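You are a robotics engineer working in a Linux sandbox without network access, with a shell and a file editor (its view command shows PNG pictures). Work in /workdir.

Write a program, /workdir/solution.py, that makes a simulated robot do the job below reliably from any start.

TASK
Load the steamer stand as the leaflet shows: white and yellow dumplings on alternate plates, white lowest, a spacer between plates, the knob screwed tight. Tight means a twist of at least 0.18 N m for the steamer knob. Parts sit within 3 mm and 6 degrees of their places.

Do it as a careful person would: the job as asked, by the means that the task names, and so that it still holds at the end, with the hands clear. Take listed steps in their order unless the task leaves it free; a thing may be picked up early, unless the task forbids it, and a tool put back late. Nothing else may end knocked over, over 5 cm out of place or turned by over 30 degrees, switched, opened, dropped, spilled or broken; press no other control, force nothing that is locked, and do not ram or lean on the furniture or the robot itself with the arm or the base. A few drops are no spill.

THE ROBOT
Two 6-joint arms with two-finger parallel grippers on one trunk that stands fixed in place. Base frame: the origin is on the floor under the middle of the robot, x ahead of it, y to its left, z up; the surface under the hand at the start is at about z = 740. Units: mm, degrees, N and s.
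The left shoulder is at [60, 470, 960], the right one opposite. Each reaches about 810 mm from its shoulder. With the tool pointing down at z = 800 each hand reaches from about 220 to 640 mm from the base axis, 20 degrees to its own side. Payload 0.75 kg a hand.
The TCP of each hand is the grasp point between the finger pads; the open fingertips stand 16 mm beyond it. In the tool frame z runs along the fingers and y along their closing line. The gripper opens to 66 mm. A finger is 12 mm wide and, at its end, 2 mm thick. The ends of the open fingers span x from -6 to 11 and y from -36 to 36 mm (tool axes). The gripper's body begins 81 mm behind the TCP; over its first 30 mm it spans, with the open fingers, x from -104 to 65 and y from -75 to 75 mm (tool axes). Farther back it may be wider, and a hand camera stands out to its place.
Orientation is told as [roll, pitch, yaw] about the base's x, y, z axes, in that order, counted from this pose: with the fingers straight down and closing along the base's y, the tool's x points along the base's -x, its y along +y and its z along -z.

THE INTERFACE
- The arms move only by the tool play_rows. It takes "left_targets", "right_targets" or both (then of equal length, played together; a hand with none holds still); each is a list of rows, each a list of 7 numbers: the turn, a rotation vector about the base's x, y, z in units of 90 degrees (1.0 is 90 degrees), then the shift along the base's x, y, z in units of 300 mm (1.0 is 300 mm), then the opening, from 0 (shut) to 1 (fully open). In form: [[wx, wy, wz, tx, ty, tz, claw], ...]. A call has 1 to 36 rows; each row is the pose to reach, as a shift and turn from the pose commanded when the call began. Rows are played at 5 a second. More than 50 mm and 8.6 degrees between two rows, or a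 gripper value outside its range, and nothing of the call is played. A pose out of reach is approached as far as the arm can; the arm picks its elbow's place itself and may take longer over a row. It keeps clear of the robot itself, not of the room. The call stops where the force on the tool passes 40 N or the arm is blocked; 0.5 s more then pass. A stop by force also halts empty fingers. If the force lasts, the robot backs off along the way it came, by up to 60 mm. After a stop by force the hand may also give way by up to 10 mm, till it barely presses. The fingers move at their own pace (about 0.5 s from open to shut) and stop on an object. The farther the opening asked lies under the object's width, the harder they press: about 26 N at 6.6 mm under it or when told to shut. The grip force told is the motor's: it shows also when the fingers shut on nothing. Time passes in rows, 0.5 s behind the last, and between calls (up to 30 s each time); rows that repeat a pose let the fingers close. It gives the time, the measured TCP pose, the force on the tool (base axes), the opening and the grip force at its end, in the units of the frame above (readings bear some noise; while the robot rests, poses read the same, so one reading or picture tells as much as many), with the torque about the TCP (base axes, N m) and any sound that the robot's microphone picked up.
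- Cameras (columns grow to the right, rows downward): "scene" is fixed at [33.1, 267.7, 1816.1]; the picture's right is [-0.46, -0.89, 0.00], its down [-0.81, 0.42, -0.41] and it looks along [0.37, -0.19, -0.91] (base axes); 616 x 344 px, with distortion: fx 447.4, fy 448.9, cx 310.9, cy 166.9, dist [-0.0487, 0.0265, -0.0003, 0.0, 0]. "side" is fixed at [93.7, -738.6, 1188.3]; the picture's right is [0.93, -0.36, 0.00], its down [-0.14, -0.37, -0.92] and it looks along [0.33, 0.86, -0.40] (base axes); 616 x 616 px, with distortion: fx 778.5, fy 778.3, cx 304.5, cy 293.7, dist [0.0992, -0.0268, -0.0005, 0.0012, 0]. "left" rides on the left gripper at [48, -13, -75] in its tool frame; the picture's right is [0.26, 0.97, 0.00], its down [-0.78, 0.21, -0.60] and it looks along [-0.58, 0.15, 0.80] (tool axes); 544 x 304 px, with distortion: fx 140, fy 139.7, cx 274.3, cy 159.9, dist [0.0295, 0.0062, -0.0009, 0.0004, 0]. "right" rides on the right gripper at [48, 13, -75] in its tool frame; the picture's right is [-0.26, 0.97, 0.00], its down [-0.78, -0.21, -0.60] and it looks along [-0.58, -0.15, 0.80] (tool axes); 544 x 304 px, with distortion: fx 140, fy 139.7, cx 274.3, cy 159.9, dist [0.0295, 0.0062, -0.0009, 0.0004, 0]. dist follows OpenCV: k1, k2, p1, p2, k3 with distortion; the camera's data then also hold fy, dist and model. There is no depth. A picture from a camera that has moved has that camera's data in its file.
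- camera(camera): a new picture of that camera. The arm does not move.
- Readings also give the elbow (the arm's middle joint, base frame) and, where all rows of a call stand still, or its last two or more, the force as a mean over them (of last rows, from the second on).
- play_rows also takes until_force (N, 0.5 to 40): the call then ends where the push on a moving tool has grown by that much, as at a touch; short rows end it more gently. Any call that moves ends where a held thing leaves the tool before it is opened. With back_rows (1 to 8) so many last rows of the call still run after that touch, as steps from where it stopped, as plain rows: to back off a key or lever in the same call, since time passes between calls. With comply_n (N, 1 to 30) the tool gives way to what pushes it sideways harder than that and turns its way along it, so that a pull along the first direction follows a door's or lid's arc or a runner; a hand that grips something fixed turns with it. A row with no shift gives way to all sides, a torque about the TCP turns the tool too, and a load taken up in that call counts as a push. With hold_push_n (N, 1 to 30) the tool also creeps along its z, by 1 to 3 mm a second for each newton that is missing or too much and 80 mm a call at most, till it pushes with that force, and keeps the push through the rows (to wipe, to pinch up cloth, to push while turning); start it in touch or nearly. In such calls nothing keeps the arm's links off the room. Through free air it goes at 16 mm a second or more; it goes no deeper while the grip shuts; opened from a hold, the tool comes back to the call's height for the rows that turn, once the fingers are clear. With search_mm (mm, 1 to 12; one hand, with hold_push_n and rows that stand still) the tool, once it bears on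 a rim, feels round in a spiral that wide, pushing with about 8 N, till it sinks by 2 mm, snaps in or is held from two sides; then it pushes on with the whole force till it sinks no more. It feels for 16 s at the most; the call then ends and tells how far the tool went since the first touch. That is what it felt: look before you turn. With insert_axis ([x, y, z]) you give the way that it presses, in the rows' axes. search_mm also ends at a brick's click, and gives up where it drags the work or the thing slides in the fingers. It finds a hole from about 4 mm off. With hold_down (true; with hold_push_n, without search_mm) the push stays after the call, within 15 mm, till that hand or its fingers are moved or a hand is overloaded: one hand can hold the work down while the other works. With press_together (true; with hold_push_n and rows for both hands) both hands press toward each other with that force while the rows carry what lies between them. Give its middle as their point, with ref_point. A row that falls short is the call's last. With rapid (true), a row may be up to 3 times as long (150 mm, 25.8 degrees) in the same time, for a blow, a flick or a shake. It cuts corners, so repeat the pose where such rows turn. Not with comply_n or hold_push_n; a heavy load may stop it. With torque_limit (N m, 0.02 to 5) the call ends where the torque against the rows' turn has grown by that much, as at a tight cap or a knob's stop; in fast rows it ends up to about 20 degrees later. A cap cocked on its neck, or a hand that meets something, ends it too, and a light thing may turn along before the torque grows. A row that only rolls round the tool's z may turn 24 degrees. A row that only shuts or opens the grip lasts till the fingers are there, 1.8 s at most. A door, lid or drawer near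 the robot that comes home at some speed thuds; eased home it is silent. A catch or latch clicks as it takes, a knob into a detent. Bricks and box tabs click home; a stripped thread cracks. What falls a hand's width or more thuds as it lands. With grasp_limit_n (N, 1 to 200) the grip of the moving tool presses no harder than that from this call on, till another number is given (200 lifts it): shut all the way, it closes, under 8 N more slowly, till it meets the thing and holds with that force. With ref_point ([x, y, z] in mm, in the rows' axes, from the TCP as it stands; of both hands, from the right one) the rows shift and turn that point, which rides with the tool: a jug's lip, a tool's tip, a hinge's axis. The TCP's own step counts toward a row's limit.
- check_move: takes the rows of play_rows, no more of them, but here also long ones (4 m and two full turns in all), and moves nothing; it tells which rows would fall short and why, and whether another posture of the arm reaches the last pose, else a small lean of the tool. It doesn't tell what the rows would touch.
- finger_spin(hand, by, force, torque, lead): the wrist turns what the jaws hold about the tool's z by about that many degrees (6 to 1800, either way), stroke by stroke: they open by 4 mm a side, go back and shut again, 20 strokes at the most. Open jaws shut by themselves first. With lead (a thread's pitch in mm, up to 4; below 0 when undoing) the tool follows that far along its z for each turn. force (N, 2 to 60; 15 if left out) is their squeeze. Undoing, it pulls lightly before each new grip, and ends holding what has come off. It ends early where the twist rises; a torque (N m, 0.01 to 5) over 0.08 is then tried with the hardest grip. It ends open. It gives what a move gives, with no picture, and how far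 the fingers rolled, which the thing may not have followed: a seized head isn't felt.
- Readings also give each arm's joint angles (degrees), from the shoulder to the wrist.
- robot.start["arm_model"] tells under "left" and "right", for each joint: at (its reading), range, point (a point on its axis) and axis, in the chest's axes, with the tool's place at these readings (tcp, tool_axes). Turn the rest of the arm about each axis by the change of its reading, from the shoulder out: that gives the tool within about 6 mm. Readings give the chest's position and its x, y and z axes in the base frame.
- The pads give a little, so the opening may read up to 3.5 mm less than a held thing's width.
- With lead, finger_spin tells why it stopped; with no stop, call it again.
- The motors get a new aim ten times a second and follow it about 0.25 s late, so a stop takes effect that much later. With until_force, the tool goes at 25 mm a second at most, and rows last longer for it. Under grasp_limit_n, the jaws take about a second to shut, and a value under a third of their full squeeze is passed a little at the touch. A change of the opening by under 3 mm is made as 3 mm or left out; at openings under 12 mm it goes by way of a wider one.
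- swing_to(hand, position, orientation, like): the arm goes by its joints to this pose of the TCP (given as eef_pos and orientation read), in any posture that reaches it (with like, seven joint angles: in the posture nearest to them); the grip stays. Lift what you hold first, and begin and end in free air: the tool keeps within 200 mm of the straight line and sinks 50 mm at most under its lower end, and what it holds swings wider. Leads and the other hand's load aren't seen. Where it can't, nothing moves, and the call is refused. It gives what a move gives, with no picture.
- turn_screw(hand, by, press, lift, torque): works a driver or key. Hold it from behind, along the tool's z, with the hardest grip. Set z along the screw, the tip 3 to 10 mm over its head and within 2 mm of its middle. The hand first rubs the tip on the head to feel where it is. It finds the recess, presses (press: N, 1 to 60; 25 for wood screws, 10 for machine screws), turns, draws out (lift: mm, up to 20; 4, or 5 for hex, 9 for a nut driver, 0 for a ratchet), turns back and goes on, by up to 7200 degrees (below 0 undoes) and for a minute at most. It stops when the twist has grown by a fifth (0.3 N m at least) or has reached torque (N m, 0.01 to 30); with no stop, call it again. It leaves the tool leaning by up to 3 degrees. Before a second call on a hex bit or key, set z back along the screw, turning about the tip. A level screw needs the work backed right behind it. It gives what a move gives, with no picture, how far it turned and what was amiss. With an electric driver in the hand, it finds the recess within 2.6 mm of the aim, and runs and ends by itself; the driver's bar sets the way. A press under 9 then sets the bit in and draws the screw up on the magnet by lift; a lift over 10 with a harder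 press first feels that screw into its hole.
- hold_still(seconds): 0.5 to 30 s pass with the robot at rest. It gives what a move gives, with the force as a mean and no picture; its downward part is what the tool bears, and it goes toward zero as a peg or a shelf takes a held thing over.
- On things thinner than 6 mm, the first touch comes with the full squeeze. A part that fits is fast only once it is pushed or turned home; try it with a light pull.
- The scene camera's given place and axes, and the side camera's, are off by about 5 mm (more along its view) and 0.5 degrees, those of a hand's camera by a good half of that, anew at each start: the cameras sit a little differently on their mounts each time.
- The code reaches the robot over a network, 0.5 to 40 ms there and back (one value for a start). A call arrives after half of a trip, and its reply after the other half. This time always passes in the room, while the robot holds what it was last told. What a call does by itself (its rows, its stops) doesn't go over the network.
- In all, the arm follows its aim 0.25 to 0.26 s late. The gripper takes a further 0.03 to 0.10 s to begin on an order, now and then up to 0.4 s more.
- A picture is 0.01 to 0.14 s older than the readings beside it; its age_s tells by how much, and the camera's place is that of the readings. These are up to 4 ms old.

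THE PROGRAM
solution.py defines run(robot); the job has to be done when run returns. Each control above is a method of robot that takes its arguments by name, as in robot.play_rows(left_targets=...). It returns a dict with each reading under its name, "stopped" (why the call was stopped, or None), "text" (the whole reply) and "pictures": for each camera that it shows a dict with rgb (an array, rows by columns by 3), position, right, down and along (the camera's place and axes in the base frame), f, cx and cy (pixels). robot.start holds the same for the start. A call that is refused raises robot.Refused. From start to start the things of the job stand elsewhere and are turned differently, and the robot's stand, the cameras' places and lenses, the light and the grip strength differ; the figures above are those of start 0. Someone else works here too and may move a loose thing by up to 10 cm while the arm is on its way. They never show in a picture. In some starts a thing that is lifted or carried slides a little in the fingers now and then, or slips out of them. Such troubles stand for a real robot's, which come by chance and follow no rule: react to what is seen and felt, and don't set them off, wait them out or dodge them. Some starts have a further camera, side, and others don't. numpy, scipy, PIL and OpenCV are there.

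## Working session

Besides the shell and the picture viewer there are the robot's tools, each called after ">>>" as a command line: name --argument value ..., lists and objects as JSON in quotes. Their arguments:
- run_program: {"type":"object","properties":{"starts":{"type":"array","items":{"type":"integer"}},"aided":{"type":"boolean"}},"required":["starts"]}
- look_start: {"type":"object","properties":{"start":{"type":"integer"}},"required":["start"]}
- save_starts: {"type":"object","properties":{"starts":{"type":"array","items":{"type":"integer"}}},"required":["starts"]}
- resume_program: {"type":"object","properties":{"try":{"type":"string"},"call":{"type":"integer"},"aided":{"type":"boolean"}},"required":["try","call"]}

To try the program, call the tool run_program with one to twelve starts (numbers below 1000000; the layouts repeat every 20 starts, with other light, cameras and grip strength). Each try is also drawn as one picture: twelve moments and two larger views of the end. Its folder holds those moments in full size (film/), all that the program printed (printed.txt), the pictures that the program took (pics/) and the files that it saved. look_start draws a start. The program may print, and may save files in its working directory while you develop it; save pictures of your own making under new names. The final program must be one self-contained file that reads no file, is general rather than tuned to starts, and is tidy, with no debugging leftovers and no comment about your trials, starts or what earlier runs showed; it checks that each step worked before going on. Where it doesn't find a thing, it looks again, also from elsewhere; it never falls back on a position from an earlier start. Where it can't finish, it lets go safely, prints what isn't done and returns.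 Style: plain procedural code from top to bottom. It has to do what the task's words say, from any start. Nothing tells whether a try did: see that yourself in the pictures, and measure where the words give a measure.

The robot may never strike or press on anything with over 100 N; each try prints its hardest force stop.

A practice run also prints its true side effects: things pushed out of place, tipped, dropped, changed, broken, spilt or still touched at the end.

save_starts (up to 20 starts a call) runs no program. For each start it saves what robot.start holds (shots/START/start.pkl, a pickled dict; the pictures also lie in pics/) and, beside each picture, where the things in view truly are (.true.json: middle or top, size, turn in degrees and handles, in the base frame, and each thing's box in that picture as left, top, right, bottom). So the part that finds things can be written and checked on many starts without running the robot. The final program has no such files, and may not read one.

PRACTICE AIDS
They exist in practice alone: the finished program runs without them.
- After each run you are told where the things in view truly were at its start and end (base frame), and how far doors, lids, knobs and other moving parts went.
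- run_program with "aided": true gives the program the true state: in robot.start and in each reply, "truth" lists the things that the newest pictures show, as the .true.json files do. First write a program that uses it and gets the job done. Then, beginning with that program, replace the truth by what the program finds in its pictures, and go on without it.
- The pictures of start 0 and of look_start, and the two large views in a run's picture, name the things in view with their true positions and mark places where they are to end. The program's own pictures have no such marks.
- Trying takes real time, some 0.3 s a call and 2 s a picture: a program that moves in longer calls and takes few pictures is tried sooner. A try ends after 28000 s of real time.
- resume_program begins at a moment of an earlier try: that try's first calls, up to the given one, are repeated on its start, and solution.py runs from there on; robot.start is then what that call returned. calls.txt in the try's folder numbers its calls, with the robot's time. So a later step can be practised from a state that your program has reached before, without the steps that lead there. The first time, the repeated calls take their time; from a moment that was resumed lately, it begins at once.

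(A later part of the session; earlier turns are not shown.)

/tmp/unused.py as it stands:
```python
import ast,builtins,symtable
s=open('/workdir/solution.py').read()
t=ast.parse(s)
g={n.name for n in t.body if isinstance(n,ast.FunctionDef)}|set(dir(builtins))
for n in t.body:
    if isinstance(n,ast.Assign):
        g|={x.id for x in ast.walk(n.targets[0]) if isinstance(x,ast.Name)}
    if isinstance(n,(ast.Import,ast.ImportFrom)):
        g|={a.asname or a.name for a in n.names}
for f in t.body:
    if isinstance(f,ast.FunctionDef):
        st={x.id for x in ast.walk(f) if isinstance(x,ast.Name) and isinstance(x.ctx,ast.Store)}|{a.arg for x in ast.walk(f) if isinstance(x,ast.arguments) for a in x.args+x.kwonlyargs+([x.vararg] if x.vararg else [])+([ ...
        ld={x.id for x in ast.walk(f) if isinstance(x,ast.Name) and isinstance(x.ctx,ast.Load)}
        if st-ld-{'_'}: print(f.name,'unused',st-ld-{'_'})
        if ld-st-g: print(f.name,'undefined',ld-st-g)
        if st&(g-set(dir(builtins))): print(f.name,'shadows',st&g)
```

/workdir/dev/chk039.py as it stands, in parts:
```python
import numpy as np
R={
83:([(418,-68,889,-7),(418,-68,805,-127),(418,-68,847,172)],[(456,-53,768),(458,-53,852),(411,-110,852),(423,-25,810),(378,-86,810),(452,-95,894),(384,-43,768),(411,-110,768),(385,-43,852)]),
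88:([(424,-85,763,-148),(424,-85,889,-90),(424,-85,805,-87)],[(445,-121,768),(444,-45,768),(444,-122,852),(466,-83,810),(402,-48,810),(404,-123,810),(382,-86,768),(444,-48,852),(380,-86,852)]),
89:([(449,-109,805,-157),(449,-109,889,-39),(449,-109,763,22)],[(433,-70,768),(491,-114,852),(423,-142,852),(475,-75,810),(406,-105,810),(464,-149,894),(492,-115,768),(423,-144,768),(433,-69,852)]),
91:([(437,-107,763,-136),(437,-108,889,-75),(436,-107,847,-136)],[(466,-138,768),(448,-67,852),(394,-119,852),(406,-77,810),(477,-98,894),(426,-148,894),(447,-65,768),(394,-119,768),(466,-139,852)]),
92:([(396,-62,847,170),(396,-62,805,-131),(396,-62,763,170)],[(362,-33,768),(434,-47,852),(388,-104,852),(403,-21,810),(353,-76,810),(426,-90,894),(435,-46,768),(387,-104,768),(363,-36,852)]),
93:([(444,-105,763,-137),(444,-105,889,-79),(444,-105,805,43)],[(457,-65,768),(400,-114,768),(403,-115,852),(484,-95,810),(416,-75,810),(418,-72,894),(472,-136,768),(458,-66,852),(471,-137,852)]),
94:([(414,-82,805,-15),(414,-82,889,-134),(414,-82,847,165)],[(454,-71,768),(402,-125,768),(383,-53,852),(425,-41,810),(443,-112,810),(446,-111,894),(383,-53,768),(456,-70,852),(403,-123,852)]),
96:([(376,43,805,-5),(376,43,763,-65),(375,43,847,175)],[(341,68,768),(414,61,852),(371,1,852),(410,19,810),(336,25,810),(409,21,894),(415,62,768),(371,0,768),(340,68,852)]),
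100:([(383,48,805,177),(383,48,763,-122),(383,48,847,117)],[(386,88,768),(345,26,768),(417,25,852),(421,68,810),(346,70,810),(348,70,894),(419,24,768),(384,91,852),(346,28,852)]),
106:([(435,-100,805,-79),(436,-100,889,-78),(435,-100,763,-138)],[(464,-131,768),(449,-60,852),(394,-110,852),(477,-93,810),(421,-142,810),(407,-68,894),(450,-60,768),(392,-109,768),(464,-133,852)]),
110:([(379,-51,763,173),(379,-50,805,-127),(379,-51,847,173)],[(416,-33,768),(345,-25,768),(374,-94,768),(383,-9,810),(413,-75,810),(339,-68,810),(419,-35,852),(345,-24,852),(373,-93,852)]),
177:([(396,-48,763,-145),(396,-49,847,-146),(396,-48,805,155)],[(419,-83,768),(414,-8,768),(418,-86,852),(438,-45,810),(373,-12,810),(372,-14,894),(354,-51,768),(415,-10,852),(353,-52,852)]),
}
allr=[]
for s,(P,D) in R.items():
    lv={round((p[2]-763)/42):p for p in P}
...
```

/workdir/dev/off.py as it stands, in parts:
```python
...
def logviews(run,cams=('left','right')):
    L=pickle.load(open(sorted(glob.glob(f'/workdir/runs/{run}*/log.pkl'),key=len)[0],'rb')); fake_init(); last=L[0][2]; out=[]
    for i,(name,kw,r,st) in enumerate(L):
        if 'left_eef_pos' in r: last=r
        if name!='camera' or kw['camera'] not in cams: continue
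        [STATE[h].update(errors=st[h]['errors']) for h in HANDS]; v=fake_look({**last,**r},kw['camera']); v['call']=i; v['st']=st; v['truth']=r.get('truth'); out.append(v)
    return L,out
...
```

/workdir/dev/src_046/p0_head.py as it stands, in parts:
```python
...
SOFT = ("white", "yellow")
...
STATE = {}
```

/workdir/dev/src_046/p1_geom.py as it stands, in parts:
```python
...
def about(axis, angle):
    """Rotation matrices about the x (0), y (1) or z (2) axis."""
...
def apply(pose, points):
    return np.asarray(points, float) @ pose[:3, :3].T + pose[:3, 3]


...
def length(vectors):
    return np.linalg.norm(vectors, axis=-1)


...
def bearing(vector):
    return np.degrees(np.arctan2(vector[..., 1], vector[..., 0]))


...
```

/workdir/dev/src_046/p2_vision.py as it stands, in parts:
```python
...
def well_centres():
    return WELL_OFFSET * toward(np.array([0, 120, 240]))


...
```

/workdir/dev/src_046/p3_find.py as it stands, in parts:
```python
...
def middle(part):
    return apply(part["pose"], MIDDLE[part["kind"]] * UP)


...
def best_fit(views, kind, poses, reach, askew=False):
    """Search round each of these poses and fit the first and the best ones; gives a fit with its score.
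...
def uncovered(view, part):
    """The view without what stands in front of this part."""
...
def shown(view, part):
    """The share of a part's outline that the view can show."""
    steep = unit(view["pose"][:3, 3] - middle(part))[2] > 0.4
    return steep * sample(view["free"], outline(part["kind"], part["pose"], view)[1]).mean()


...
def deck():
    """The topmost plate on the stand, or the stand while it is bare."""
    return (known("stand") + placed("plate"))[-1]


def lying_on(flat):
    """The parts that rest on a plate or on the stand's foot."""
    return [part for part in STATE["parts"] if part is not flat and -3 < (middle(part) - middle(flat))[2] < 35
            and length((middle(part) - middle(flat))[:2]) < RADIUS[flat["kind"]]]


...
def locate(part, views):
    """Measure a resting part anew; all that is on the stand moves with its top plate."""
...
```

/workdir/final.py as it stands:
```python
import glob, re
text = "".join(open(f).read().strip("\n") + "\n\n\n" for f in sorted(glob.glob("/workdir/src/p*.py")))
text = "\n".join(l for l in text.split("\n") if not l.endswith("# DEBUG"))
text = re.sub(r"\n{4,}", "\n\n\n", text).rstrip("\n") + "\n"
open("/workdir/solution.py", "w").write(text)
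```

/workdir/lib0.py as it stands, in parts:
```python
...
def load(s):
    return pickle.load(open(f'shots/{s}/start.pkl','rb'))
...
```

>>> run_program --starts '[103,108,109,111,113,114,116,118,120,121,126,130]'

```text
start 103: the program ran to its end; ended at 1113 s after 745 calls; force stops 0; side effects: none; picture: runs/046_start103/film.png
truly, at the start (base frame, mm): steamer stand middle [459.0, 15.0, 826.0], turned -108.0 degrees; steamer plate middle [298.0, 213.0, 754.0], turned -95.0 degrees; white dumpling middle [381.0, -208.0, 759.0], turned 30.0 degrees; white dumpling middle [386.0, -268.0, 759.0], turned 56.0 degrees; white dumpling middle [390.0, -324.0, 759.0], turned -46.0 degrees; brass spacer middle [267.0, 94.0, 750.0], turned -78.0 degrees; steamer plate middle [498.0, 225.0, 754.0], turned -65.0 degrees; yellow dumpling middle [494.0, -198.0, 759.0], turned 8.0 degrees; yellow dumpling middle [499.0, -255.0, 759.0], turned -152.0 degrees; yellow dumpling middle [505.0, -314.0, 759.0], turned 128.0 degrees; brass spacer middle [305.0, 35.0, 750.0], turned -87.0 degrees; steamer plate middle [308.0, 422.0, 754.0], turned -37.0 degrees; white dumpling middle [438.0, -204.0, 759.0], turned -117.0 degrees; white dumpling middle [442.0, -260.0, 759.0], turned 18.0 degrees; white dumpling middle [446.0, -317.0, 759.0], turned 57.0 degrees; brass spacer middle [262.0, 25.0, 750.0], turned -99.0 degrees
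truly, at the end (base frame, mm): steamer stand middle [416.0, -74.0, 826.0], turned -116.0 degrees; steamer plate middle [416.0, -75.0, 889.0], turned -17.0 degrees; white dumpling middle [388.0, -42.0, 768.0], turned 74.0 degrees; white dumpling middle [457.0, -64.0, 852.0], turned 120.0 degrees; white dumpling middle [403.0, -115.0, 852.0], turned -132.0 degrees; brass spacer middle [416.0, -74.0, 872.0], turned -104.0 degrees; steamer plate middle [416.0, -74.0, 847.0], turned -77.0 degrees; yellow dumpling middle [429.0, -33.0, 810.0], turned -108.0 degrees; yellow dumpling middle [373.0, -83.0, 810.0], turned -142.0 degrees; yellow dumpling middle [445.0, -105.0, 894.0], turned 162.0 degrees; brass spacer middle [416.0, -74.0, 788.0], turned -53.0 degrees; steamer plate middle [416.0, -74.0, 805.0], turned 103.0 degrees; white dumpling middle [458.0, -64.0, 768.0], turned -112.0 degrees; white dumpling middle [402.0, -116.0, 768.0], turned -18.0 degrees; white dumpling middle [386.0, -43.0, 852.0], turned 127.0 degrees; brass spacer middle [417.0, -74.0, 830.0], turned -125.0 degrees
The steamer is loaded and its knob is tight.
calls 746 pics 151 cpu 69

start 108: the program ran to its end; ended at 1309 s after 855 calls; force stops 0; side effects: none; picture: runs/046_start108/film.png
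truly, at the start (base frame, mm): steamer stand middle [524.0, -31.0, 826.0], turned -75.0 degrees; steamer plate middle [416.0, 175.0, 754.0], turned -90.0 degrees; white dumpling middle [503.0, -198.0, 759.0], turned 6.0 degrees; white dumpling middle [483.0, -254.0, 759.0], turned 32.0 degrees; white dumpling middle [462.0, -307.0, 759.0], turned -71.0 degrees; brass spacer middle [328.0, -49.0, 750.0], turned -83.0 degrees; steamer plate middle [598.0, 175.0, 754.0], turned -65.0 degrees; yellow dumpling middle [610.0, -235.0, 759.0], turned -17.0 degrees; yellow dumpling middle [591.0, -289.0, 759.0], turned -176.0 degrees; yellow dumpling middle [572.0, -345.0, 759.0], turned 104.0 degrees; brass spacer middle [416.0, -67.0, 750.0], turned -79.0 degrees; steamer plate middle [414.0, 360.0, 754.0], turned -36.0 degrees; white dumpling middle [556.0, -217.0, 759.0], turned -141.0 degrees; white dumpling middle [537.0, -270.0, 759.0], turned -7.0 degrees; white dumpling middle [517.0, -324.0, 759.0], turned 33.0 degrees; brass spacer middle [398.0, 30.0, 750.0], turned 103.0 degrees
truly, at the end (base frame, mm): steamer stand middle [423.0, -81.0, 826.0], turned -75.0 degrees; steamer plate middle [423.0, -81.0, 763.0], turned -145.0 degrees; white dumpling middle [380.0, -85.0, 768.0], turned 32.0 degrees; white dumpling middle [442.0, -42.0, 768.0], turned 45.0 degrees; white dumpling middle [447.0, -118.0, 852.0], turned -112.0 degrees; brass spacer middle [424.0, -81.0, 872.0], turned -33.0 degrees; steamer plate middle [424.0, -81.0, 805.0], turned -86.0 degrees; yellow dumpling middle [468.0, -78.0, 810.0], turned 23.0 degrees; yellow dumpling middle [400.0, -45.0, 810.0], turned -146.0 degrees; yellow dumpling middle [405.0, -120.0, 810.0], turned 129.0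 degrees; brass spacer middle [423.0, -81.0, 830.0], turned -90.0 degrees; steamer plate middle [424.0, -81.0, 847.0], turned -146.0 degrees; white dumpling middle [448.0, -117.0, 768.0], turned -118.0 degrees; white dumpling middle [441.0, -42.0, 852.0], turned -8.0 degrees; white dumpling middle [380.0, -83.0, 852.0], turned 61.0 degrees; brass spacer middle [424.0, -81.0, 788.0], turned 71.0 degrees
Mishap: the white dumpling is not where it should be.
Mishap: the plate slipped out of the fingers.
The steamer is loaded and its knob is tight.
calls 856 pics 180 cpu 86

start 109: the program ran to its end; ended at 1237 s after 837 calls; force stops 0; side effects: none; picture: runs/046_start109/film.png
truly, at the start (base frame, mm): steamer stand middle [419.0, -40.0, 826.0], turned -98.0 degrees; steamer plate middle [308.0, 171.0, 754.0], turned -93.0 degrees; white dumpling middle [363.0, -259.0, 759.0], turned 14.0 degrees; white dumpling middle [352.0, -317.0, 759.0], turned 40.0 degrees; white dumpling middle [340.0, -373.0, 759.0], turned -62.0 degrees; brass spacer middle [245.0, 16.0, 750.0], turned -65.0 degrees; steamer plate middle [498.0, 175.0, 754.0], turned -65.0 degrees; yellow dumpling middle [475.0, -279.0, 759.0], turned -8.0 degrees; yellow dumpling middle [464.0, -335.0, 759.0], turned -167.0 degrees; yellow dumpling middle [454.0, -393.0, 759.0], turned 112.0 degrees; brass spacer middle [311.0, -23.0, 750.0], turned -105.0 degrees; steamer plate middle [316.0, 355.0, 754.0], turned -37.0 degrees; white dumpling middle [419.0, -270.0, 759.0], turned -132.0 degrees; white dumpling middle [408.0, -325.0, 759.0], turned 2.0 degrees; white dumpling middle [397.0, -381.0, 759.0], turned 42.0 degrees; brass spacer middle [340.0, -149.0, 750.0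], turned 95.0 degrees
truly, at the end (base frame, mm): steamer stand middle [433.0, -99.0, 826.0], turned -98.0 degrees; steamer plate middle [433.0, -99.0, 805.0], turned -14.0 degrees; white dumpling middle [403.0, -67.0, 768.0], turned 76.0 degrees; white dumpling middle [473.0, -89.0, 852.0], turned 129.0 degrees; white dumpling middle [403.0, -68.0, 852.0], turned 37.0 degrees; brass spacer middle [433.0, -99.0, 872.0], turned -96.0 degrees; steamer plate middle [433.0, -99.0, 889.0], turned -135.0 degrees; yellow dumpling middle [444.0, -56.0, 810.0], turned 13.0 degrees; yellow dumpling middle [392.0, -110.0, 810.0], turned -124.0 degrees; yellow dumpling middle [460.0, -130.0, 894.0], turned -168.0 degrees; brass spacer middle [434.0, -99.0, 830.0], turned -125.0 degrees; steamer plate middle [433.0, -99.0, 763.0], turned 164.0 degrees; white dumpling middle [476.0, -88.0, 768.0], turned -113.0 degrees; white dumpling middle [422.0, -140.0, 768.0], turned -18.0 degrees; white dumpling middle [419.0, -140.0, 852.0], turned -19.0 degrees; brass spacer middle [434.0, -99.0, 788.0], turned 134.0 degrees
Mishap: the knob cannot be made out.
The steamer is loaded and its knob is tight.
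calls 838 pics 181 cpu 84

start 111: the program ran to its end; ended at 1147 s after 767 calls; force stops 0; side effects: none; picture: runs/046_start111/film.png
truly, at the start (base frame, mm): steamer stand middle [503.0, -145.0, 826.0], turned -86.0 degrees; steamer plate middle [366.0, 75.0, 754.0], turned -90.0 degrees; white dumpling middle [343.0, -408.0, 759.0], turned 48.0 degrees; white dumpling middle [366.0, -463.0, 759.0], turned 74.0 degrees; white dumpling middle [387.0, -516.0, 759.0], turned -28.0 degrees; brass spacer middle [301.0, -42.0, 750.0], turned -150.0 degrees; steamer plate middle [593.0, 59.0, 754.0], turned -82.0 degrees; yellow dumpling middle [447.0, -364.0, 759.0], turned 26.0 degrees; yellow dumpling middle [469.0, -416.0, 759.0], turned -134.0 degrees; yellow dumpling middle [493.0, -470.0, 759.0], turned 146.0 degrees; brass spacer middle [428.0, -34.0, 750.0], turned -73.0 degrees; steamer plate middle [362.0, 267.0, 754.0], turned -40.0 degrees; white dumpling middle [395.0, -386.0, 759.0], turned -99.0 degrees; white dumpling middle [416.0, -439.0, 759.0], turned 36.0 degrees; white dumpling middle [438.0, -492.0, 759.0], turned 75.0 degrees; brass spacer middle [330.0, -170.0, 750.0], turned -3.0 degrees
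truly, at the end (base frame, mm): steamer stand middle [437.0, -104.0, 826.0], turned -98.0 degrees; steamer plate middle [437.0, -103.0, 763.0], turned -140.0 degrees; white dumpling middle [465.0, -136.0, 768.0], turned -15.0 degrees; white dumpling middle [450.0, -65.0, 852.0], turned 11.0 degrees; white dumpling middle [395.0, -110.0, 852.0], turned 68.0 degrees; brass spacer middle [437.0, -104.0, 830.0], turned 177.0 degrees; steamer plate middle [437.0, -104.0, 889.0], turned -79.0 degrees; yellow dumpling middle [410.0, -71.0, 810.0], turned 93.0 degrees; yellow dumpling middle [479.0, -96.0, 894.0], turned -60.0 degrees; yellow dumpling middle [423.0, -143.0, 894.0], turned -159.0 degrees; brass spacer middle [437.0, -103.0, 872.0], turned -87.0 degrees; steamer plate middle [437.0, -103.0, 847.0], turned -140.0 degrees; white dumpling middle [450.0, -61.0, 768.0], turned -43.0 degrees; white dumpling middle [394.0, -111.0, 768.0], turned 112.0 degrees; white dumpling middle [462.0, -135.0, 852.0], turned -10.0 degrees; brass spacer middle [437.0, -103.0, 788.0], turned -37.0 degrees
The steamer is loaded and its knob is tight.
calls 768 pics 154 cpu 71

start 113: the program ran to its end; ended at 1173 s after 803 calls; force stops 0; side effects: none; picture: runs/046_start113/film.png
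truly, at the start (base frame, mm): steamer stand middle [530.0, -54.0, 826.0], turned 43.0 degrees; steamer plate middle [407.0, 166.0, 754.0], turned -84.0 degrees; white dumpling middle [430.0, -238.0, 759.0], turned 13.0 degrees; white dumpling middle [418.0, -296.0, 759.0], turned 39.0 degrees; white dumpling middle [405.0, -351.0, 759.0], turned -63.0 degrees; brass spacer middle [341.0, 41.0, 750.0], turned -58.0 degrees; steamer plate middle [622.0, 159.0, 754.0], turned -65.0 degrees; yellow dumpling middle [541.0, -261.0, 759.0], turned -9.0 degrees; yellow dumpling middle [530.0, -316.0, 759.0], turned -168.0 degrees; yellow dumpling middle [518.0, -374.0, 759.0], turned 111.0 degrees; brass spacer middle [408.0, -15.0, 750.0], turned -70.0 degrees; steamer plate middle [405.0, 355.0, 754.0], turned -40.0 degrees; white dumpling middle [486.0, -250.0, 759.0], turned -133.0 degrees; white dumpling middle [473.0, -305.0, 759.0], turned 1.0 degrees; white dumpling middle [461.0, -361.0, 759.0], turned 41.0 degrees; brass spacer middle [338.0, -53.0, 750.0], turned -92.0 degrees
truly, at the end (base frame, mm): steamer stand middle [443.0, -100.0, 826.0], turned 44.0 degrees; steamer plate middle [443.0, -100.0, 805.0], turned -77.0 degrees; white dumpling middle [455.0, -60.0, 768.0], turned 23.0 degrees; white dumpling middle [401.0, -111.0, 768.0], turned 81.0 degrees; white dumpling middle [401.0, -108.0, 852.0], turned -4.0 degrees; brass spacer middle [443.0, -100.0, 830.0], turned -85.0 degrees; steamer plate middle [443.0, -100.0, 889.0], turned -77.0 degrees; yellow dumpling middle [486.0, -89.0, 810.0], turned 21.0 degrees; yellow dumpling middle [413.0, -70.0, 810.0], turned -129.0 degrees; yellow dumpling middle [415.0, -70.0, 894.0], turned 169.0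 degrees; brass spacer middle [443.0, -100.0, 872.0], turned -42.0 degrees; steamer plate middle [443.0, -100.0, 763.0], turned -136.0 degrees; white dumpling middle [474.0, -132.0, 768.0], turned -134.0 degrees; white dumpling middle [456.0, -59.0, 852.0], turned -50.0 degrees; white dumpling middle [472.0, -132.0, 852.0], turned -40.0 degrees; brass spacer middle [443.0, -100.0, 788.0], turned -62.0 degrees
The steamer is loaded and its knob is tight.
calls 804 pics 170 cpu 73

start 114: the program ran to its end; ended at 1203 s after 812 calls; force stops 0; side effects: none; picture: runs/046_start114/film.png
truly, at the start (base frame, mm): steamer stand middle [426.0, -49.0, 826.0], turned -60.0 degrees; steamer plate middle [306.0, 169.0, 754.0], turned -95.0 degrees; white dumpling middle [407.0, -224.0, 759.0], turned -1.0 degrees; white dumpling middle [381.0, -278.0, 759.0], turned 25.0 degrees; white dumpling middle [355.0, -328.0, 759.0], turned -77.0 degrees; brass spacer middle [264.0, 55.0, 750.0], turned -80.0 degrees; steamer plate middle [513.0, 164.0, 754.0], turned -70.0 degrees; yellow dumpling middle [509.0, -273.0, 759.0], turned -23.0 degrees; yellow dumpling middle [485.0, -324.0, 759.0], turned 178.0 degrees; yellow dumpling middle [459.0, -377.0, 759.0], turned 97.0 degrees; brass spacer middle [305.0, 55.0, 750.0], turned -103.0 degrees; steamer plate middle [310.0, 384.0, 754.0], turned -40.0 degrees; white dumpling middle [458.0, -249.0, 759.0], turned -147.0 degrees; white dumpling middle [433.0, -299.0, 759.0], turned -13.0 degrees; white dumpling middle [407.0, -351.0, 759.0], turned 27.0 degrees; brass spacer middle [248.0, -22.0, 750.0], turned -67.0 degrees
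truly, at the end (base frame, mm): steamer stand middle [416.0, -80.0, 826.0], turned -58.0 degrees; steamer plate middle [416.0, -80.0, 847.0], turned 165.0 degrees; white dumpling middle [457.0, -66.0, 768.0], turned 136.0 degrees; white dumpling middle [406.0, -123.0, 768.0], turned 5.0 degrees; white dumpling middle [385.0, -49.0, 852.0], turned 13.0 degrees; brass spacer middle [416.0, -80.0, 872.0], turned -101.0 degrees; steamer plate middle [416.0, -80.0, 889.0], turned -132.0 degrees; yellow dumpling middle [426.0, -38.0, 810.0], turned -13.0 degrees; yellow dumpling middle [447.0, -108.0, 810.0], turned 177.0 degrees; yellow dumpling middle [449.0, -107.0, 894.0], turned 156.0 degrees; brass spacer middle [416.0, -80.0, 788.0], turned -93.0 degrees; steamer plate middle [416.0, -79.0, 805.0], turned 107.0 degrees; white dumpling middle [383.0, -50.0, 768.0], turned -105.0 degrees; white dumpling middle [459.0, -67.0, 852.0], turned 46.0 degrees; white dumpling middle [406.0, -121.0, 852.0], turned -3.0 degrees; brass spacer middle [417.0, -79.0, 830.0], turned -128.0 degrees
The steamer is loaded and its knob is tight.
calls 813 pics 167 cpu 73

start 116: the program ran to its end; ended at 1295 s after 836 calls; force stops 0; side effects: none; picture: runs/046_start116/film.png
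truly, at the start (base frame, mm): steamer stand middle [419.0, 24.0, 826.0], turned -93.0 degrees; steamer plate middle [266.0, 225.0, 754.0], turned -90.0 degrees; white dumpling middle [309.0, -120.0, 759.0], turned 23.0 degrees; white dumpling middle [307.0, -180.0, 759.0], turned 49.0 degrees; white dumpling middle [303.0, -236.0, 759.0], turned -53.0 degrees; brass spacer middle [265.0, 65.0, 750.0], turned 23.0 degrees; steamer plate middle [454.0, 226.0, 754.0], turned -71.0 degrees; yellow dumpling middle [422.0, -124.0, 759.0], turned 1.0 degrees; yellow dumpling middle [420.0, -181.0, 759.0], turned -159.0 degrees; yellow dumpling middle [419.0, -240.0, 759.0], turned 121.0 degrees; brass spacer middle [316.0, 69.0, 750.0], turned -115.0 degrees; steamer plate middle [266.0, 405.0, 754.0], turned -40.0 degrees; white dumpling middle [366.0, -123.0, 759.0], turned -124.0 degrees; white dumpling middle [363.0, -179.0, 759.0], turned 11.0 degrees; white dumpling middle [360.0, -236.0, 759.0], turned 50.0 degrees; brass spacer middle [222.0, -9.0, 750.0], turned -61.0 degrees
truly, at the end (base frame, mm): steamer stand middle [374.0, 43.0, 826.0], turned -96.0 degrees; steamer plate middle [374.0, 43.0, 805.0], turned -65.0 degrees; white dumpling middle [410.0, 19.0, 768.0], turned -29.0 degrees; white dumpling middle [378.0, 86.0, 852.0], turned -25.0 degrees; white dumpling middle [334.0, 25.0, 852.0], turned -146.0 degrees; brass spacer middle [374.0, 44.0, 830.0], turned -131.0 degrees; steamer plate middle [374.0, 43.0, 763.0], turned -125.0 degrees; yellow dumpling middle [414.0, 61.0, 810.0], turned -61.0 degrees; yellow dumpling middle [370.0, 1.0, 810.0], turned -112.0 degrees; yellow dumpling middle [340.0, 68.0, 894.0], turned -173.0 degrees;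 brass spacer middle [375.0, 43.0, 788.0], turned -101.0 degrees; steamer plate middle [375.0, 43.0, 847.0], turned -5.0 degrees; white dumpling middle [378.0, 88.0, 768.0], turned -156.0 degrees; white dumpling middle [334.0, 24.0, 768.0], turned -31.0 degrees; white dumpling middle [410.0, 18.0, 852.0], turned -63.0 degrees; brass spacer middle [375.0, 43.0, 872.0], turned -108.0 degrees
Mishap: the spacer is not where it should be.
Mishap: the spacer slipped out of the fingers.
The steamer is loaded and its knob is tight.
calls 837 pics 181 cpu 99

start 118: the program ran to its end; ended at 1247 s after 814 calls; force stops 0; side effects: none; picture: runs/046_start118/film.png
truly, at the start (base frame, mm): steamer stand middle [484.0, -33.0, 826.0], turned -100.0 degrees; steamer plate middle [316.0, 175.0, 754.0], turned -90.0 degrees; white dumpling middle [392.0, -216.0, 759.0], turned 32.0 degrees; white dumpling middle [399.0, -276.0, 759.0], turned 58.0 degrees; white dumpling middle [404.0, -332.0, 759.0], turned -44.0 degrees; brass spacer middle [250.0, 35.0, 750.0], turned 132.0 degrees; steamer plate middle [503.0, 172.0, 754.0], turned -64.0 degrees; yellow dumpling middle [504.0, -203.0, 759.0], turned 10.0 degrees; yellow dumpling middle [511.0, -259.0, 759.0], turned -150.0 degrees; yellow dumpling middle [518.0, -318.0, 759.0], turned 130.0 degrees; brass spacer middle [356.0, -40.0, 750.0], turned -46.0 degrees; steamer plate middle [316.0, 355.0, 754.0], turned -40.0 degrees; white dumpling middle [448.0, -210.0, 759.0], turned -115.0 degrees; white dumpling middle [454.0, -266.0, 759.0], turned 20.0 degrees; white dumpling middle [460.0, -323.0, 759.0], turned 59.0 degrees; brass spacer middle [326.0, -87.0, 750.0], turned -146.0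 degrees
truly, at the end (base frame, mm): steamer stand middle [430.0, -81.0, 826.0], turned -95.0 degrees; steamer plate middle [431.0, -81.0, 805.0], turned -13.0 degrees; white dumpling middle [398.0, -51.0, 768.0], turned 83.0 degrees; white dumpling middle [472.0, -70.0, 852.0], turned 126.0 degrees; white dumpling middle [420.0, -122.0, 852.0], turned 24.0 degrees; brass spacer middle [431.0, -81.0, 872.0], turned 111.0 degrees; steamer plate middle [430.0, -81.0, 889.0], turned -133.0 degrees; yellow dumpling middle [440.0, -40.0, 810.0], turned -100.0 degrees; yellow dumpling middle [388.0, -94.0, 810.0], turned -131.0 degrees; yellow dumpling middle [462.0, -111.0, 894.0], turned 168.0 degrees; brass spacer middle [430.0, -81.0, 788.0], turned -15.0 degrees; steamer plate middle [431.0, -81.0, 763.0], turned 167.0 degrees; white dumpling middle [472.0, -68.0, 768.0], turned -115.0 degrees; white dumpling middle [420.0, -125.0, 768.0], turned 80.0 degrees; white dumpling middle [399.0, -52.0, 852.0], turned 118.0 degrees; brass spacer middle [431.0, -81.0, 830.0], turned 174.0 degrees
Mishap: the white dumpling is not where it should be.
The steamer is loaded and its knob is tight.
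calls 815 pics 170 cpu 85

start 120: the program ran to its end; ended at 1239 s after 871 calls; force stops 0; side effects: none; picture: runs/046_start120/film.png
truly, at the start (base frame, mm): steamer stand middle [384.0, 64.0, 826.0], turned -95.0 degrees; steamer plate middle [266.0, 275.0, 754.0], turned -90.0 degrees; white dumpling middle [351.0, -130.0, 759.0], turned 5.0 degrees; white dumpling middle [330.0, -186.0, 759.0], turned 31.0 degrees; white dumpling middle [308.0, -239.0, 759.0], turned -72.0 degrees; brass spacer middle [286.0, 122.0, 750.0], turned -115.0 degrees; steamer plate middle [457.0, 266.0, 754.0], turned -60.0 degrees; yellow dumpling middle [457.0, -170.0, 759.0], turned -18.0 degrees; yellow dumpling middle [437.0, -223.0, 759.0], turned -177.0 degrees; yellow dumpling middle [417.0, -279.0, 759.0], turned 103.0 degrees; brass spacer middle [272.0, 78.0, 750.0], turned -75.0 degrees; steamer plate middle [258.0, 474.0, 754.0], turned -40.0 degrees; white dumpling middle [404.0, -151.0, 759.0], turned -142.0 degrees; white dumpling middle [383.0, -203.0, 759.0], turned -8.0 degrees; white dumpling middle [363.0, -257.0, 759.0], turned 32.0 degrees; brass spacer middle [308.0, -52.0, 750.0], turned -90.0 degrees
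truly, at the end (base frame, mm): steamer stand middle [378.0, 45.0, 826.0], turned -99.0 degrees; steamer plate middle [379.0, 45.0, 805.0], turned 175.0 degrees; white dumpling middle [383.0, 88.0, 768.0], turned -29.0 degrees; white dumpling middle [338.0, 27.0, 768.0], turned -15.0 degrees; white dumpling middle [413.0, 18.0, 852.0], turned -138.0 degrees; brass spacer middle [378.0, 45.0, 788.0], turned -98.0 degrees; steamer plate middle [378.0, 45.0, 763.0], turned -125.0 degrees; yellow dumpling middle [419.0, 63.0, 810.0], turned 6.0 degrees; yellow dumpling middle [342.0, 69.0, 810.0], turned -113.0 degrees; yellow dumpling middle [343.0, 70.0, 894.0], turned -176.0 degrees; brass spacer middle [379.0, 45.0, 830.0], turned -103.0 degrees; steamer plate middle [378.0, 45.0, 847.0], turned 113.0 degrees; white dumpling middle [415.0, 20.0, 768.0], turned -167.0 degrees; white dumpling middle [384.0, 88.0, 852.0], turned -73.0 degrees; white dumpling middle [340.0, 28.0, 852.0], turned -25.0 degrees; brass spacer middle [378.0, 45.0, 872.0], turned -138.0 degrees
The steamer is loaded and its knob is tight.
calls 872 pics 170 cpu 74

start 121: the program ran to its end; ended at 1295 s after 879 calls; force stops 0; side effects: none; picture: runs/046_start121/film.png
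truly, at the start (base frame, mm): steamer stand middle [471.0, 15.0, 826.0], turned -74.0 degrees; steamer plate middle [308.0, 213.0, 754.0], turned -86.0 degrees; white dumpling middle [326.0, -209.0, 759.0], turned 31.0 degrees; white dumpling middle [332.0, -268.0, 759.0], turned 57.0 degrees; white dumpling middle [337.0, -325.0, 759.0], turned -45.0 degrees; brass spacer middle [324.0, -8.0, 750.0], turned -126.0 degrees; steamer plate middle [508.0, 229.0, 754.0], turned -71.0 degrees; yellow dumpling middle [438.0, -196.0, 759.0], turned 9.0 degrees; yellow dumpling middle [445.0, -253.0, 759.0], turned -150.0 degrees; yellow dumpling middle [452.0, -311.0, 759.0], turned 129.0 degrees; brass spacer middle [278.0, 60.0, 750.0], turned -67.0 degrees; steamer plate middle [316.0, 405.0, 754.0], turned -40.0 degrees; white dumpling middle [382.0, -203.0, 759.0], turned -115.0 degrees; white dumpling middle [388.0, -259.0, 759.0], turned 19.0 degrees; white dumpling middle [394.0, -316.0, 759.0], turned 59.0 degrees; brass spacer middle [269.0, 20.0, 750.0], turned -89.0 degrees
truly, at the end (base frame, mm): steamer stand middle [415.0, -75.0, 826.0], turned -74.0 degrees; steamer plate middle [415.0, -75.0, 847.0], turned -24.0 degrees; white dumpling middle [371.0, -79.0, 768.0], turned 73.0 degrees; white dumpling middle [432.0, -34.0, 852.0], turned -24.0 degrees; white dumpling middle [373.0, -77.0, 852.0], turned 48.0 degrees; brass spacer middle [415.0, -75.0, 788.0], turned -93.0 degrees; steamer plate middle [415.0, -75.0, 763.0], turned -144.0 degrees; yellow dumpling middle [389.0, -41.0, 810.0], turned 20.0 degrees; yellow dumpling middle [399.0, -112.0, 810.0], turned -120.0 degrees; yellow dumpling middle [389.0, -39.0, 894.0], turned -164.0 degrees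; brass spacer middle [414.0, -75.0, 872.0], turned -86.0 degrees; steamer plate middle [415.0, -75.0, 805.0], turned 156.0 degrees; white dumpling middle [440.0, -110.0, 768.0], turned -135.0 degrees; white dumpling middle [432.0, -35.0, 769.0], turned 44.0 degrees; white dumpling middle [440.0, -107.0, 852.0], turned -21.0 degrees; brass spacer middle [415.0, -76.0, 830.0], turned -109.0 degrees
The steamer is loaded and its knob is tight.
calls 880 pics 182 cpu 80

start 126: the program ran to its end; ended at 1257 s after 886 calls; force stops 0; side effects: none; picture: runs/046_start126/film.png
truly, at the start (base frame, mm): steamer stand middle [546.0, -38.0, 826.0], turned -70.0 degrees; steamer plate middle [416.0, 175.0, 754.0], turned -90.0 degrees; white dumpling middle [446.0, -287.0, 759.0], turned 51.0 degrees; white dumpling middle [472.0, -341.0, 759.0], turned 77.0 degrees; white dumpling middle [495.0, -392.0, 759.0], turned -25.0 degrees; brass spacer middle [333.0, 16.0, 750.0], turned -99.0 degrees; steamer plate middle [598.0, 175.0, 754.0], turned -65.0 degrees; yellow dumpling middle [548.0, -237.0, 759.0], turned 29.0 degrees; yellow dumpling middle [573.0, -288.0, 759.0], turned -131.0 degrees; yellow dumpling middle [599.0, -341.0, 759.0], turned 149.0 degrees; brass spacer middle [431.0, -49.0, 750.0], turned -63.0 degrees; steamer plate middle [410.0, 383.0, 754.0], turned -44.0 degrees; white dumpling middle [497.0, -263.0, 759.0], turned -96.0 degrees; white dumpling middle [521.0, -314.0, 759.0], turned 39.0 degrees; white dumpling middle [546.0, -366.0, 759.0], turned 78.0 degrees; brass spacer middle [396.0, 36.0, 750.0], turned -111.0 degrees
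truly, at the end (base frame, mm): steamer stand middle [431.0, -103.0, 826.0], turned -68.0 degrees; steamer plate middle [431.0, -102.0, 847.0], turned -152.0 degrees; white dumpling middle [453.0, -140.0, 768.0], turned 41.0 degrees; white dumpling middle [453.0, -66.0, 852.0], turned 0.0 degrees; white dumpling middle [387.0, -102.0, 852.0], turned 26.0 degrees; brass spacer middle [431.0, -103.0, 788.0], turned -86.0 degrees; steamer plate middle [431.0, -103.0, 889.0], turned -90.0 degrees; yellow dumpling middle [474.0, -102.0, 810.0], turned 64.0 degrees; yellow dumpling middle [409.0, -141.0, 810.0], turned -108.0 degrees; yellow dumpling middle [409.0, -65.0, 894.0], turned -179.0 degrees; brass spacer middle [431.0, -102.0, 872.0], turned -71.0 degrees; steamer plate middle [431.0, -103.0, 763.0], turned -150.0 degrees; white dumpling middle [453.0, -64.0, 768.0], turned -83.0 degrees; white dumpling middle [388.0, -103.0, 768.0], turned 71.0 degrees; white dumpling middle [452.0, -142.0, 852.0], turned 110.0 degrees; brass spacer middle [431.0, -103.0, 830.0], turned -124.0 degrees
The steamer is loaded and its knob is tight.
calls 887 pics 179 cpu 76

start 130: the program ran to its end; ended at 1452 s after 988 calls; force stops 0; side effects: none; picture: runs/046_start130/film.png
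truly, at the start (base frame, mm): steamer stand middle [572.0, 57.0, 826.0], turned -89.0 degrees; steamer plate middle [416.0, 275.0, 754.0], turned -90.0 degrees; white dumpling middle [498.0, -119.0, 759.0], turned 15.0 degrees; white dumpling middle [487.0, -178.0, 759.0], turned 41.0 degrees; white dumpling middle [475.0, -234.0, 759.0], turned -61.0 degrees; brass spacer middle [339.0, 162.0, 750.0], turned -101.0 degrees; steamer plate middle [605.0, 241.0, 754.0], turned -66.0 degrees; yellow dumpling middle [609.0, -140.0, 759.0], turned -7.0 degrees; yellow dumpling middle [599.0, -196.0, 759.0], turned -167.0 degrees; yellow dumpling middle [589.0, -254.0, 759.0], turned 113.0 degrees; brass spacer middle [441.0, 122.0, 750.0], turned -91.0 degrees; steamer plate middle [413.0, 476.0, 754.0], turned -38.0 degrees; white dumpling middle [553.0, -130.0, 759.0], turned -132.0 degrees; white dumpling middle [542.0, -186.0, 759.0], turned 2.0 degrees; white dumpling middle [532.0, -242.0, 759.0], turned 42.0 degrees; brass spacer middle [368.0, 96.0, 750.0], turned -101.0 degrees
truly, at the end (base frame, mm): steamer stand middle [379.0, -42.0, 826.0], turned -89.0 degrees; steamer plate middle [379.0, -42.0, 763.0], turned 173.0 degrees; white dumpling middle [418.0, -25.0, 768.0], turned 54.0 degrees; white dumpling middle [345.0, -17.0, 768.0], turned 71.0 degrees; white dumpling middle [375.0, -86.0, 768.0], turned -22.0 degrees; brass spacer middle [379.0, -42.0, 872.0], turned -176.0 degrees; steamer plate middle [379.0, -42.0, 889.0], turned -126.0 degrees; yellow dumpling middle [384.0, 0.0, 810.0], turned -29.0 degrees; yellow dumpling middle [412.0, -67.0, 810.0], turned -118.0 degrees; yellow dumpling middle [340.0, -59.0, 810.0], turned 124.0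 degrees; brass spacer middle [379.0, -42.0, 830.0], turned -72.0 degrees; steamer plate middle [379.0, -42.0, 805.0], turned 113.0 degrees; white dumpling middle [418.0, -25.0, 852.0], turned -113.0 degrees; white dumpling middle [345.0, -16.0, 852.0], turned 32.0 degrees; white dumpling middle [374.0, -84.0, 852.0], turned 69.0 degrees; brass spacer middle [379.0, -42.0, 788.0], turned -152.0 degrees
Mishap: the plate slipped out of the fingers.
Mishap: the plate slipped out of the fingers.
The steamer is loaded and its knob is tight.
calls 989 pics 201 cpu 83
```

```bash
cd /workdir && python - <<'E'
s=open('dev/chk039.py').read()
tail=s[s.index('allr=[]'):]
open('dev/chk_tail.py','w').write(tail)
open('dev/chk046.py','w').write('''import numpy as np
R={
103:([(416,-75,889,-17),(416,-74,847,-77),(416,-74,805,103)],[(388,-42,768),(457,-64,852),(403,-115,852),(429,-33,810),(373,-83,810),(445,-105,894),(458,-64,768),(402,-116,768),(386,-43,852)]),
108:([(423,-81,763,-145),(424,-81,805,-86),(424,-81,847,-146)],[(380,-85,768),(442,-42,768),(447,-118,852),(468,-78,810),(400,-45,810),(405,-120,810),(448,-117,768),(441,-42,852),(380,-83,852)]),
109:([(433,-99,805,-14),(433,-99,889,-135),(433,-99,763,164)],[(403,-67,768),(473,-89,852),(403,-68,852),(444,-56,810),(392,-110,810),(460,-130,894),(476,-88,768),(422,-140,768),(419,-140,852)]),
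111:([(437,-103,763,-140),(437,-104,889,-79),(437,-103,847,-140)],[(465,-136,768),(450,-65,852),(395,-110,852),(410,-71,810),(479,-96,894),(423,-143,894),(450,-61,768),(394,-111,768),(462,-135,852)]),
113:([(443,-100,805,-77),(443,-100,889,-77),(443,-100,763,-136)],[(455,-60,768),(401,-111,768),(401,-108,852),(486,-89,810),(413,-70,810),(415,-70,894),(474,-132,768),(456,-59,852),(472,-132,852)]),
114:([(416,-80,847,165),(416,-80,889,-132),(416,-79,805,107)],[(457,-66,768),(406,-123,768),(385,-49,852),(426,-38,810),(447,-108,810),(449,-107,894),(383,-50,768),(459,-67,852),(406,-121,852)]),
116:([(374,43,805,-65),(374,43,763,-125),(375,43,847,-5)],[(410,19,768),(378,86,852),(334,25,852),(414,61,810),(370,1,810),(340,68,894),(378,88,768),(334,24,768),(410,18,852)]),
118:([(431,-81,805,-13),(430,-81,889,-133),(431,-81,763,167)],[(398,-51,768),(472,-70,852),(420,-122,852),(440,-40,810),(388,-94,810),(462,-111,894),(472,-68,768),(420,-125,768),(399,-52,852)]),
120:([(379,45,805,175),(378,45,763,-125),(378,45,847,113)],[(383,88,768),(338,27,768),(413,18,852),(419,63,810),(342,69,810),(343,70,894),(415,20,768),(384,88,852),(340,28,852)]),
121:([(415,-75,847,-24),(415,-75,763,-144),(415,-75,805,156)],[(371,-79,768),(432,-34,852),(373,-77,852),(389,-41,810),(399,-112,810),(389,-39,894),(440,-110,768),(432,-35,769),(440,-107,852)]),
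126:([(431,-102,847,-152),(431,-103,889,-90),(431,-103,763,-150)],[(453,-140,768),(453,-66,852),(387,-102,852),(474,-102,810),(409,-141,810),(409,-65,894),(453,-64,768),(388,-103,768),(452,-142,852)]),
130:([(379,-42,763,173),(379,-42,889,-126),(379,-42,805,113)],[(418,-25,768),(345,-17,768),(375,-86,768),(384,0,810),(412,-67,810),(340,-59,810),(418,-25,852),(345,-16,852),(374,-84,852)]),
}
exec(open('/workdir/dev/chk_tail.py').read())
''')
E
python dev/chk046.py; for d in runs/046_*; do echo -n "$(grep screwed $d/trace.txt | tail -1 | awk '{print $4}') "; done; echo; cat runs/046_*/trace.txt | grep "recheck" | awk '{print $2}' | sort -rn | head -8 | tr '\n' ' '; grep -h "  route" runs/046_*/trace.txt | head; grep -B9 "cannot be made" runs/046_start109/trace.txt | cut -c1-130; python final.py; cp solution.py dev/solution_046.py; python /tmp/unused.py; awk 'length>120' solution.py
```

```text
103 stagger [0, 0, 0] 1.6* 1.0 0.4 0.4 1.3 1.5 0.7* 1.5* 0.8
108 stagger [0, -1, -1] 0.3 0.8 1.7 1.1 0.4 0.4 0.8 1.9 1.5
109 stagger [0, -1, -2] 1.1 1.9* 0.7* 1.4 0.9 3.5 1.4 0.9 2.9*
111 stagger [0, 1, 0] 0.4 3.0 0.6 0.9* 0.3 1.7 2.3 0.8 2.8
113 stagger [0, 0, 1] 1.3 0.7 1.9* 1.7 1.6 2.0 1.6 0.7* 0.9*
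114 stagger [0, 3, 2] 1.3* 1.5* 0.8 1.0 0.6 2.1 1.7* 2.4 1.2
116 stagger [0, 0, 0] 1.0 0.8 2.0 1.0 0.9 1.0* 2.2 1.3 0.4
118 stagger [0, 0, 0] 1.7 1.6* 1.3* 1.1 1.9 0.9 0.4 2.5 0.4*
120 stagger [0, 0, -2] 1.3 1.0 1.3 1.0 1.9 0.4* 1.8 0.8 1.6
121 stagger [0, 0, 0] 1.3 1.8 2.6 1.1 2.7 1.4* 0.3 0.9 2.8
126 stagger [0, 2, 2] 0.6 0.9 1.8 1.2* 1.3* 0.9 1.8 0.0 2.2
130 stagger [0, 1, 0] 0.6 0.9 1.8 0.7 1.6 0.6 0.5* 0.6* 0.7*
0 [ 0.65  0.18 -0.03  0.06] [0.82 0.78 0.93 0.93]
1 [ 0.02  0.12 -0.02  0.05] [1.07 0.68 0.9  0.9 ]
2 [-0.13 -0.23 -0.39  0.14] [1.14 1.12 1.05 1.17]
3 [-0.41 -0.13 -0.16  0.38] [1.14 1.11 1.22 1.02]
0.29 0.31 0.30 0.31 0.34 0.28 0.30 0.27 0.29 0.28 0.37 0.27 
1.9 1.6 1.5 1.4 1.4 1.4 1.3 1.3   route 698 0.54 2
  examine 60 knob 4 [ 267.47 -139.64  740.  ] 740.0 [ 267.09 -148.59  753.58] lean 90 head -92 best 1.03 up 0.42 score 0.77
== take knob 61 right head -92 tilt 10
  locate 62 right knob [ 268.83 -121.83  748.88] [0.64 0.78] yaw -93.7 score 0.88 share 0.88 lean 78
== take knob 63 right head -94 tilt 20
  locate 64 right knob [ 268.34 -122.52  753.52] [-0.49 -0.7 ] yaw 90.7 score 0.89 share 0.89 lean 90
== take knob 65 right head -93 tilt 10
  locate 66 right knob [ 268.73 -121.96  748.88] [0.39 0.56] yaw -93.8 score 0.87 share 0.88 lean 78
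== take knob 67 right head -94 tilt 20
  locate 68 right knob [ 268.35 -122.16  753.53] [-0.38 -0.2 ] yaw 90.7 score 0.89 share 0.85 lean 90
Mishap: the knob cannot be made out.
```

```bash
cd /workdir && cat > dev/o11.py <<'E'
"""top-plate dumplings over the knob stage"""
import sys; exec(open('/workdir/dev/off.py').read())
import copy, io, contextlib,re
for run in sys.argv[1:]:
    L,V=logviews(run)
    tr=open(f'/workdir/runs/{run}/trace.txt').read()
    c0=[int(x) for x in re.findall(r'== take knob (\d+)',tr)][-1]
    print(run); rows=[]
    for v in V:
        if v['call']<c0-1: continue
        full=v['st']['full']; STATE['parts']=copy.deepcopy(full['parts'])
        top=deck()
        if length((v['pose'][:3,3]-middle(top))[:2])>70: continue
        ds=[p for p in lying_on(top) if p['kind'] in SOFT]
        out=np.full((3,2),np.nan)
        with contextlib.redirect_stdout(io.StringIO()):
            if not locate(top,[v]): continue
            for p in ds:
                f=best_fit([uncovered(v,p)],p['kind'],[p['pose']],5)
                loc=apply(np.linalg.inv(top['pose']),f['pose'][:3,3]); k=length(well_centres()-loc).argmin()
                if shown(v,p)>.6 and f['score']>.7: out[k]=((loc-well_centres()[k])@about(2,120*k))[:2]
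        rows.append((v['call'],v['joints'][5],top['pose'][:2,3],bearing(top['pose'][:3,0]),out))
    pickle.dump(rows,open(f'/tmp/o11_{run}.pkl','wb'))
    for c,j,p,y,o in rows: print(' ',c,'%4d'%j,(p-rows[0][2]).round(1),'%.1f'%(y-rows[0][3]),' '.join('(%.1f,%.1f)'%tuple(x) if x[0]==x[0] else '-' for x in o))
E
python dev/o11.py 046_start109 046_start111 046_start121
```

```text
046_start109
  699  130 [0. 0.] 0.0 (0.4,-0.1) (-0.5,0.3) (1.2,-0.2)
  712 -154 [ 0.2 -0.1] 0.0 (0.6,0.2) (-0.4,0.0) -
  719  154 [0.3 0.1] -1.1 - (0.0,-0.1) -
  720  154 [0.2 0.1] -0.2 - (-0.1,0.0) -
  728 -154 [-1.6 -1.1] 1.4 (0.9,-0.4) (-1.3,0.6) (2.0,-0.0)
  743 -154 [-4.1 -1.6] 2.0 (-2.8,-2.9) (-1.6,2.7) (0.9,0.7)
  757 -154 [-4.3 -1.7] 1.4 (-2.6,-2.8) (-1.7,2.4) -
  771 -154 [-4.3 -1.9] 1.3 (-2.6,-2.7) (-1.7,2.5) -
  785 -154 [-4.1 -2. ] 1.0 (-2.6,-2.7) (-1.6,2.6) (0.8,0.9)
  802 -154 [-4.  -2.1] 1.3 (-2.6,-3.0) (-1.7,2.5) (0.8,0.7)
  826 -154 [-3.9 -2.4] 0.5 (-2.9,-2.5) (-1.7,3.1) (-0.1,1.5)
046_start111
  618  131 [0. 0.] 0.0 (0.0,-0.1) (0.4,-0.7) (-0.7,-0.5)
  631 -155 [0.2 0.4] 0.0 (0.6,-0.4) - -
  642  154 [-0.1  0.2] -1.4 (0.2,-0.3) (0.4,-0.7) -
  643  154 [0.  0.2] -0.2 (0.1,-0.3) (0.5,-0.7) -
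  645  154 [-2.6 -1.7] 0.7 (0.7,-0.4) (0.8,-0.4) -
  651 -154 [-2.2 -1.6] 2.0 (-0.2,-1.0) - (-1.2,-0.2)
  667 -154 [-2.6 -1.5] 1.8 (-0.1,-1.0) - -
  681 -154 [-2.6 -1.7] 1.2 (-0.2,-1.0) - (-1.5,0.1)
  698 -154 [-1.9  1.3] -1.0 (-0.3,-1.2) - (-0.9,-0.2)
  712 -154 [-2.   1.2] -1.5 (-0.2,-1.3) - (-0.5,-0.3)
  730 -154 [-1.9  1.3] -1.6 (-0.4,-1.1) - (-0.6,-0.0)
  754 -154 [-2.   1.5] -1.9 (-0.2,-1.3) - -
046_start121
  737  131 [0. 0.] 0.0 (0.4,-0.8) (0.6,0.5) (0.4,-0.4)
  749 -154 [-0.2  0.1] -0.1 (1.1,-0.8) (0.3,-0.1) -
  756  154 [-0.1  0.2] -0.0 (0.8,-0.5) (0.5,0.1) -
  757  154 [-0.1  0.1] 0.0 (0.7,-0.5) (0.5,0.0) -
  759  154 [-2.2 -2.5] 0.9 (1.1,-0.9) (1.0,0.6) -
  765 -154 [-1.4 -0.7] 1.0 (0.9,-1.0) (0.5,0.3) (1.0,-0.4)
  779 -154 [-1.3 -1. ] 0.9 (1.1,-0.8) (0.3,-0.3) -
  793 -154 [-1.5 -0.8] 0.9 (1.1,-0.9) (-0.0,-0.0) -
  807 -154 [-1.4 -0.8] 0.8 (1.0,-0.7) (0.6,-0.4) -
  823 -154 [-2.  -0.5] 1.2 (1.0,-0.8) (0.6,0.3) -
  841 -154 [-4.7 -2.6] 1.3 (1.1,-0.7) (0.5,-0.1) -
  866 -154 [-5.  -2.2] 0.6 (1.1,-0.7) (0.2,-0.0) -
```

```bash
cd /workdir && cat > dev/o12.py <<'E'
import pickle,sys,numpy as np
run,a,b=sys.argv[1],int(sys.argv[2]),int(sys.argv[3])
L=pickle.load(open(f'/workdir/runs/{run}/log.pkl','rb'))
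for i in range(a,b):
    n,kw,r,st=L[i]
    if n=='camera': print(i,'cam'); continue
    h=[k for k in kw if 'targets' in k][0].split('_')[0]; R=np.array(kw[h+'_targets'])
    print(i,len(R),(R[-1,3:6]*300).round(1),round(R[-1,2]*90),round(R[-1,6]*66),r[h+'_eef_pos'],r[h+'_orientation'][:2],round(r[h+'_contact_force'][2]),r[h+'_grip_width'])
E
python dev/o12.py 046_start109 720 743 | tr -d ','
```

```text
720 cam
721 3 [-0.9  3.  38.3] 1 0 [441.2 -92.6 944.0] [4.7 -2.8] -17 26.4
722 cam
723 3 [ -0.6  -0.8 -27.4] 0 0 [440.9 -92.2 939.0] [4.7 -2.6] 7 26.4
724 2 [0. 0. 0.] 0 42 [441.2 -91.6 936.4] [4.7 -2.4] 2 42.3
725 3 [-0.3  1.  29.7] 0 42 [441.4 -91.2 953.9] [4.7 -2.5] -6 42.3
726 9 [0. 0. 0.] 154 42 [441.7 -90.6 955.5] [-5.3 -0.1] 1 42.3
727 9 [ 0. -0.  0.] 154 42 [441.8 -90.3 957.1] [4.7 2.3] -1 42.3
728 cam
729 3 [-2.  -2.8 -9.2] 0 42 [439.5 -93.4 941.9] [4.9 2.2] 2 42.3
730 3 [ -0.1   0.  -30.8] 0 42 [440.1 -92.8 933.8] [4.8 2.1] 4 42.3
731 3 [ 0.3 -0.1 22.9] 0 42 [439.6 -93.0 933.3] [4.9 2.2] 2 42.3
732 2 [0. 0. 0.] 0 0 [438.9 -94.0 934.5] [4.9 2.5] 4 27.4
733 2 [0. 0. 0.] 0 0 [438.9 -94.1 934.5] [4.9 2.4] -2 26.5
734 3 [ -1.1  -0.9 -20.3] 0 0 [438.9 -94.1 934.6] [4.9 2.4] 1 26.5
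735 6 [0. 0. 0.] -105 0 [438.9 -93.6 934.3] [-3.7 4.0] 4 26.5
736 6 [ 0. -0.  0.] -105 0 [440.0 -94.4 934.2] [-3.1 -4.8] 0 26.5
737 6 [ 0. -0.  0.] -100 0 [439.6 -94.7 933.8] [5.1 -2.3] 3 26.4
738 3 [ 2.   1.9 24.1] 0 0 [437.8 -95.1 935.4] [4.8 -2.6] -12 26.5
739 2 [0. 0. 0.] 0 42 [438.4 -94.5 936.0] [4.9 -2.4] -2 42.5
740 3 [-1.9 -2.1 20.3] 0 42 [437.6 -95.3 955.3] [5.0 -2.2] -7 42.5
741 9 [0. 0. 0.] 154 42 [438.4 -94.0 959.0] [-5.7 -0.6] -6 42.5
742 9 [-0. -0.  0.] 154 42 [437.7 -93.3 960.6] [4.7 2.8] -6 42.5
```

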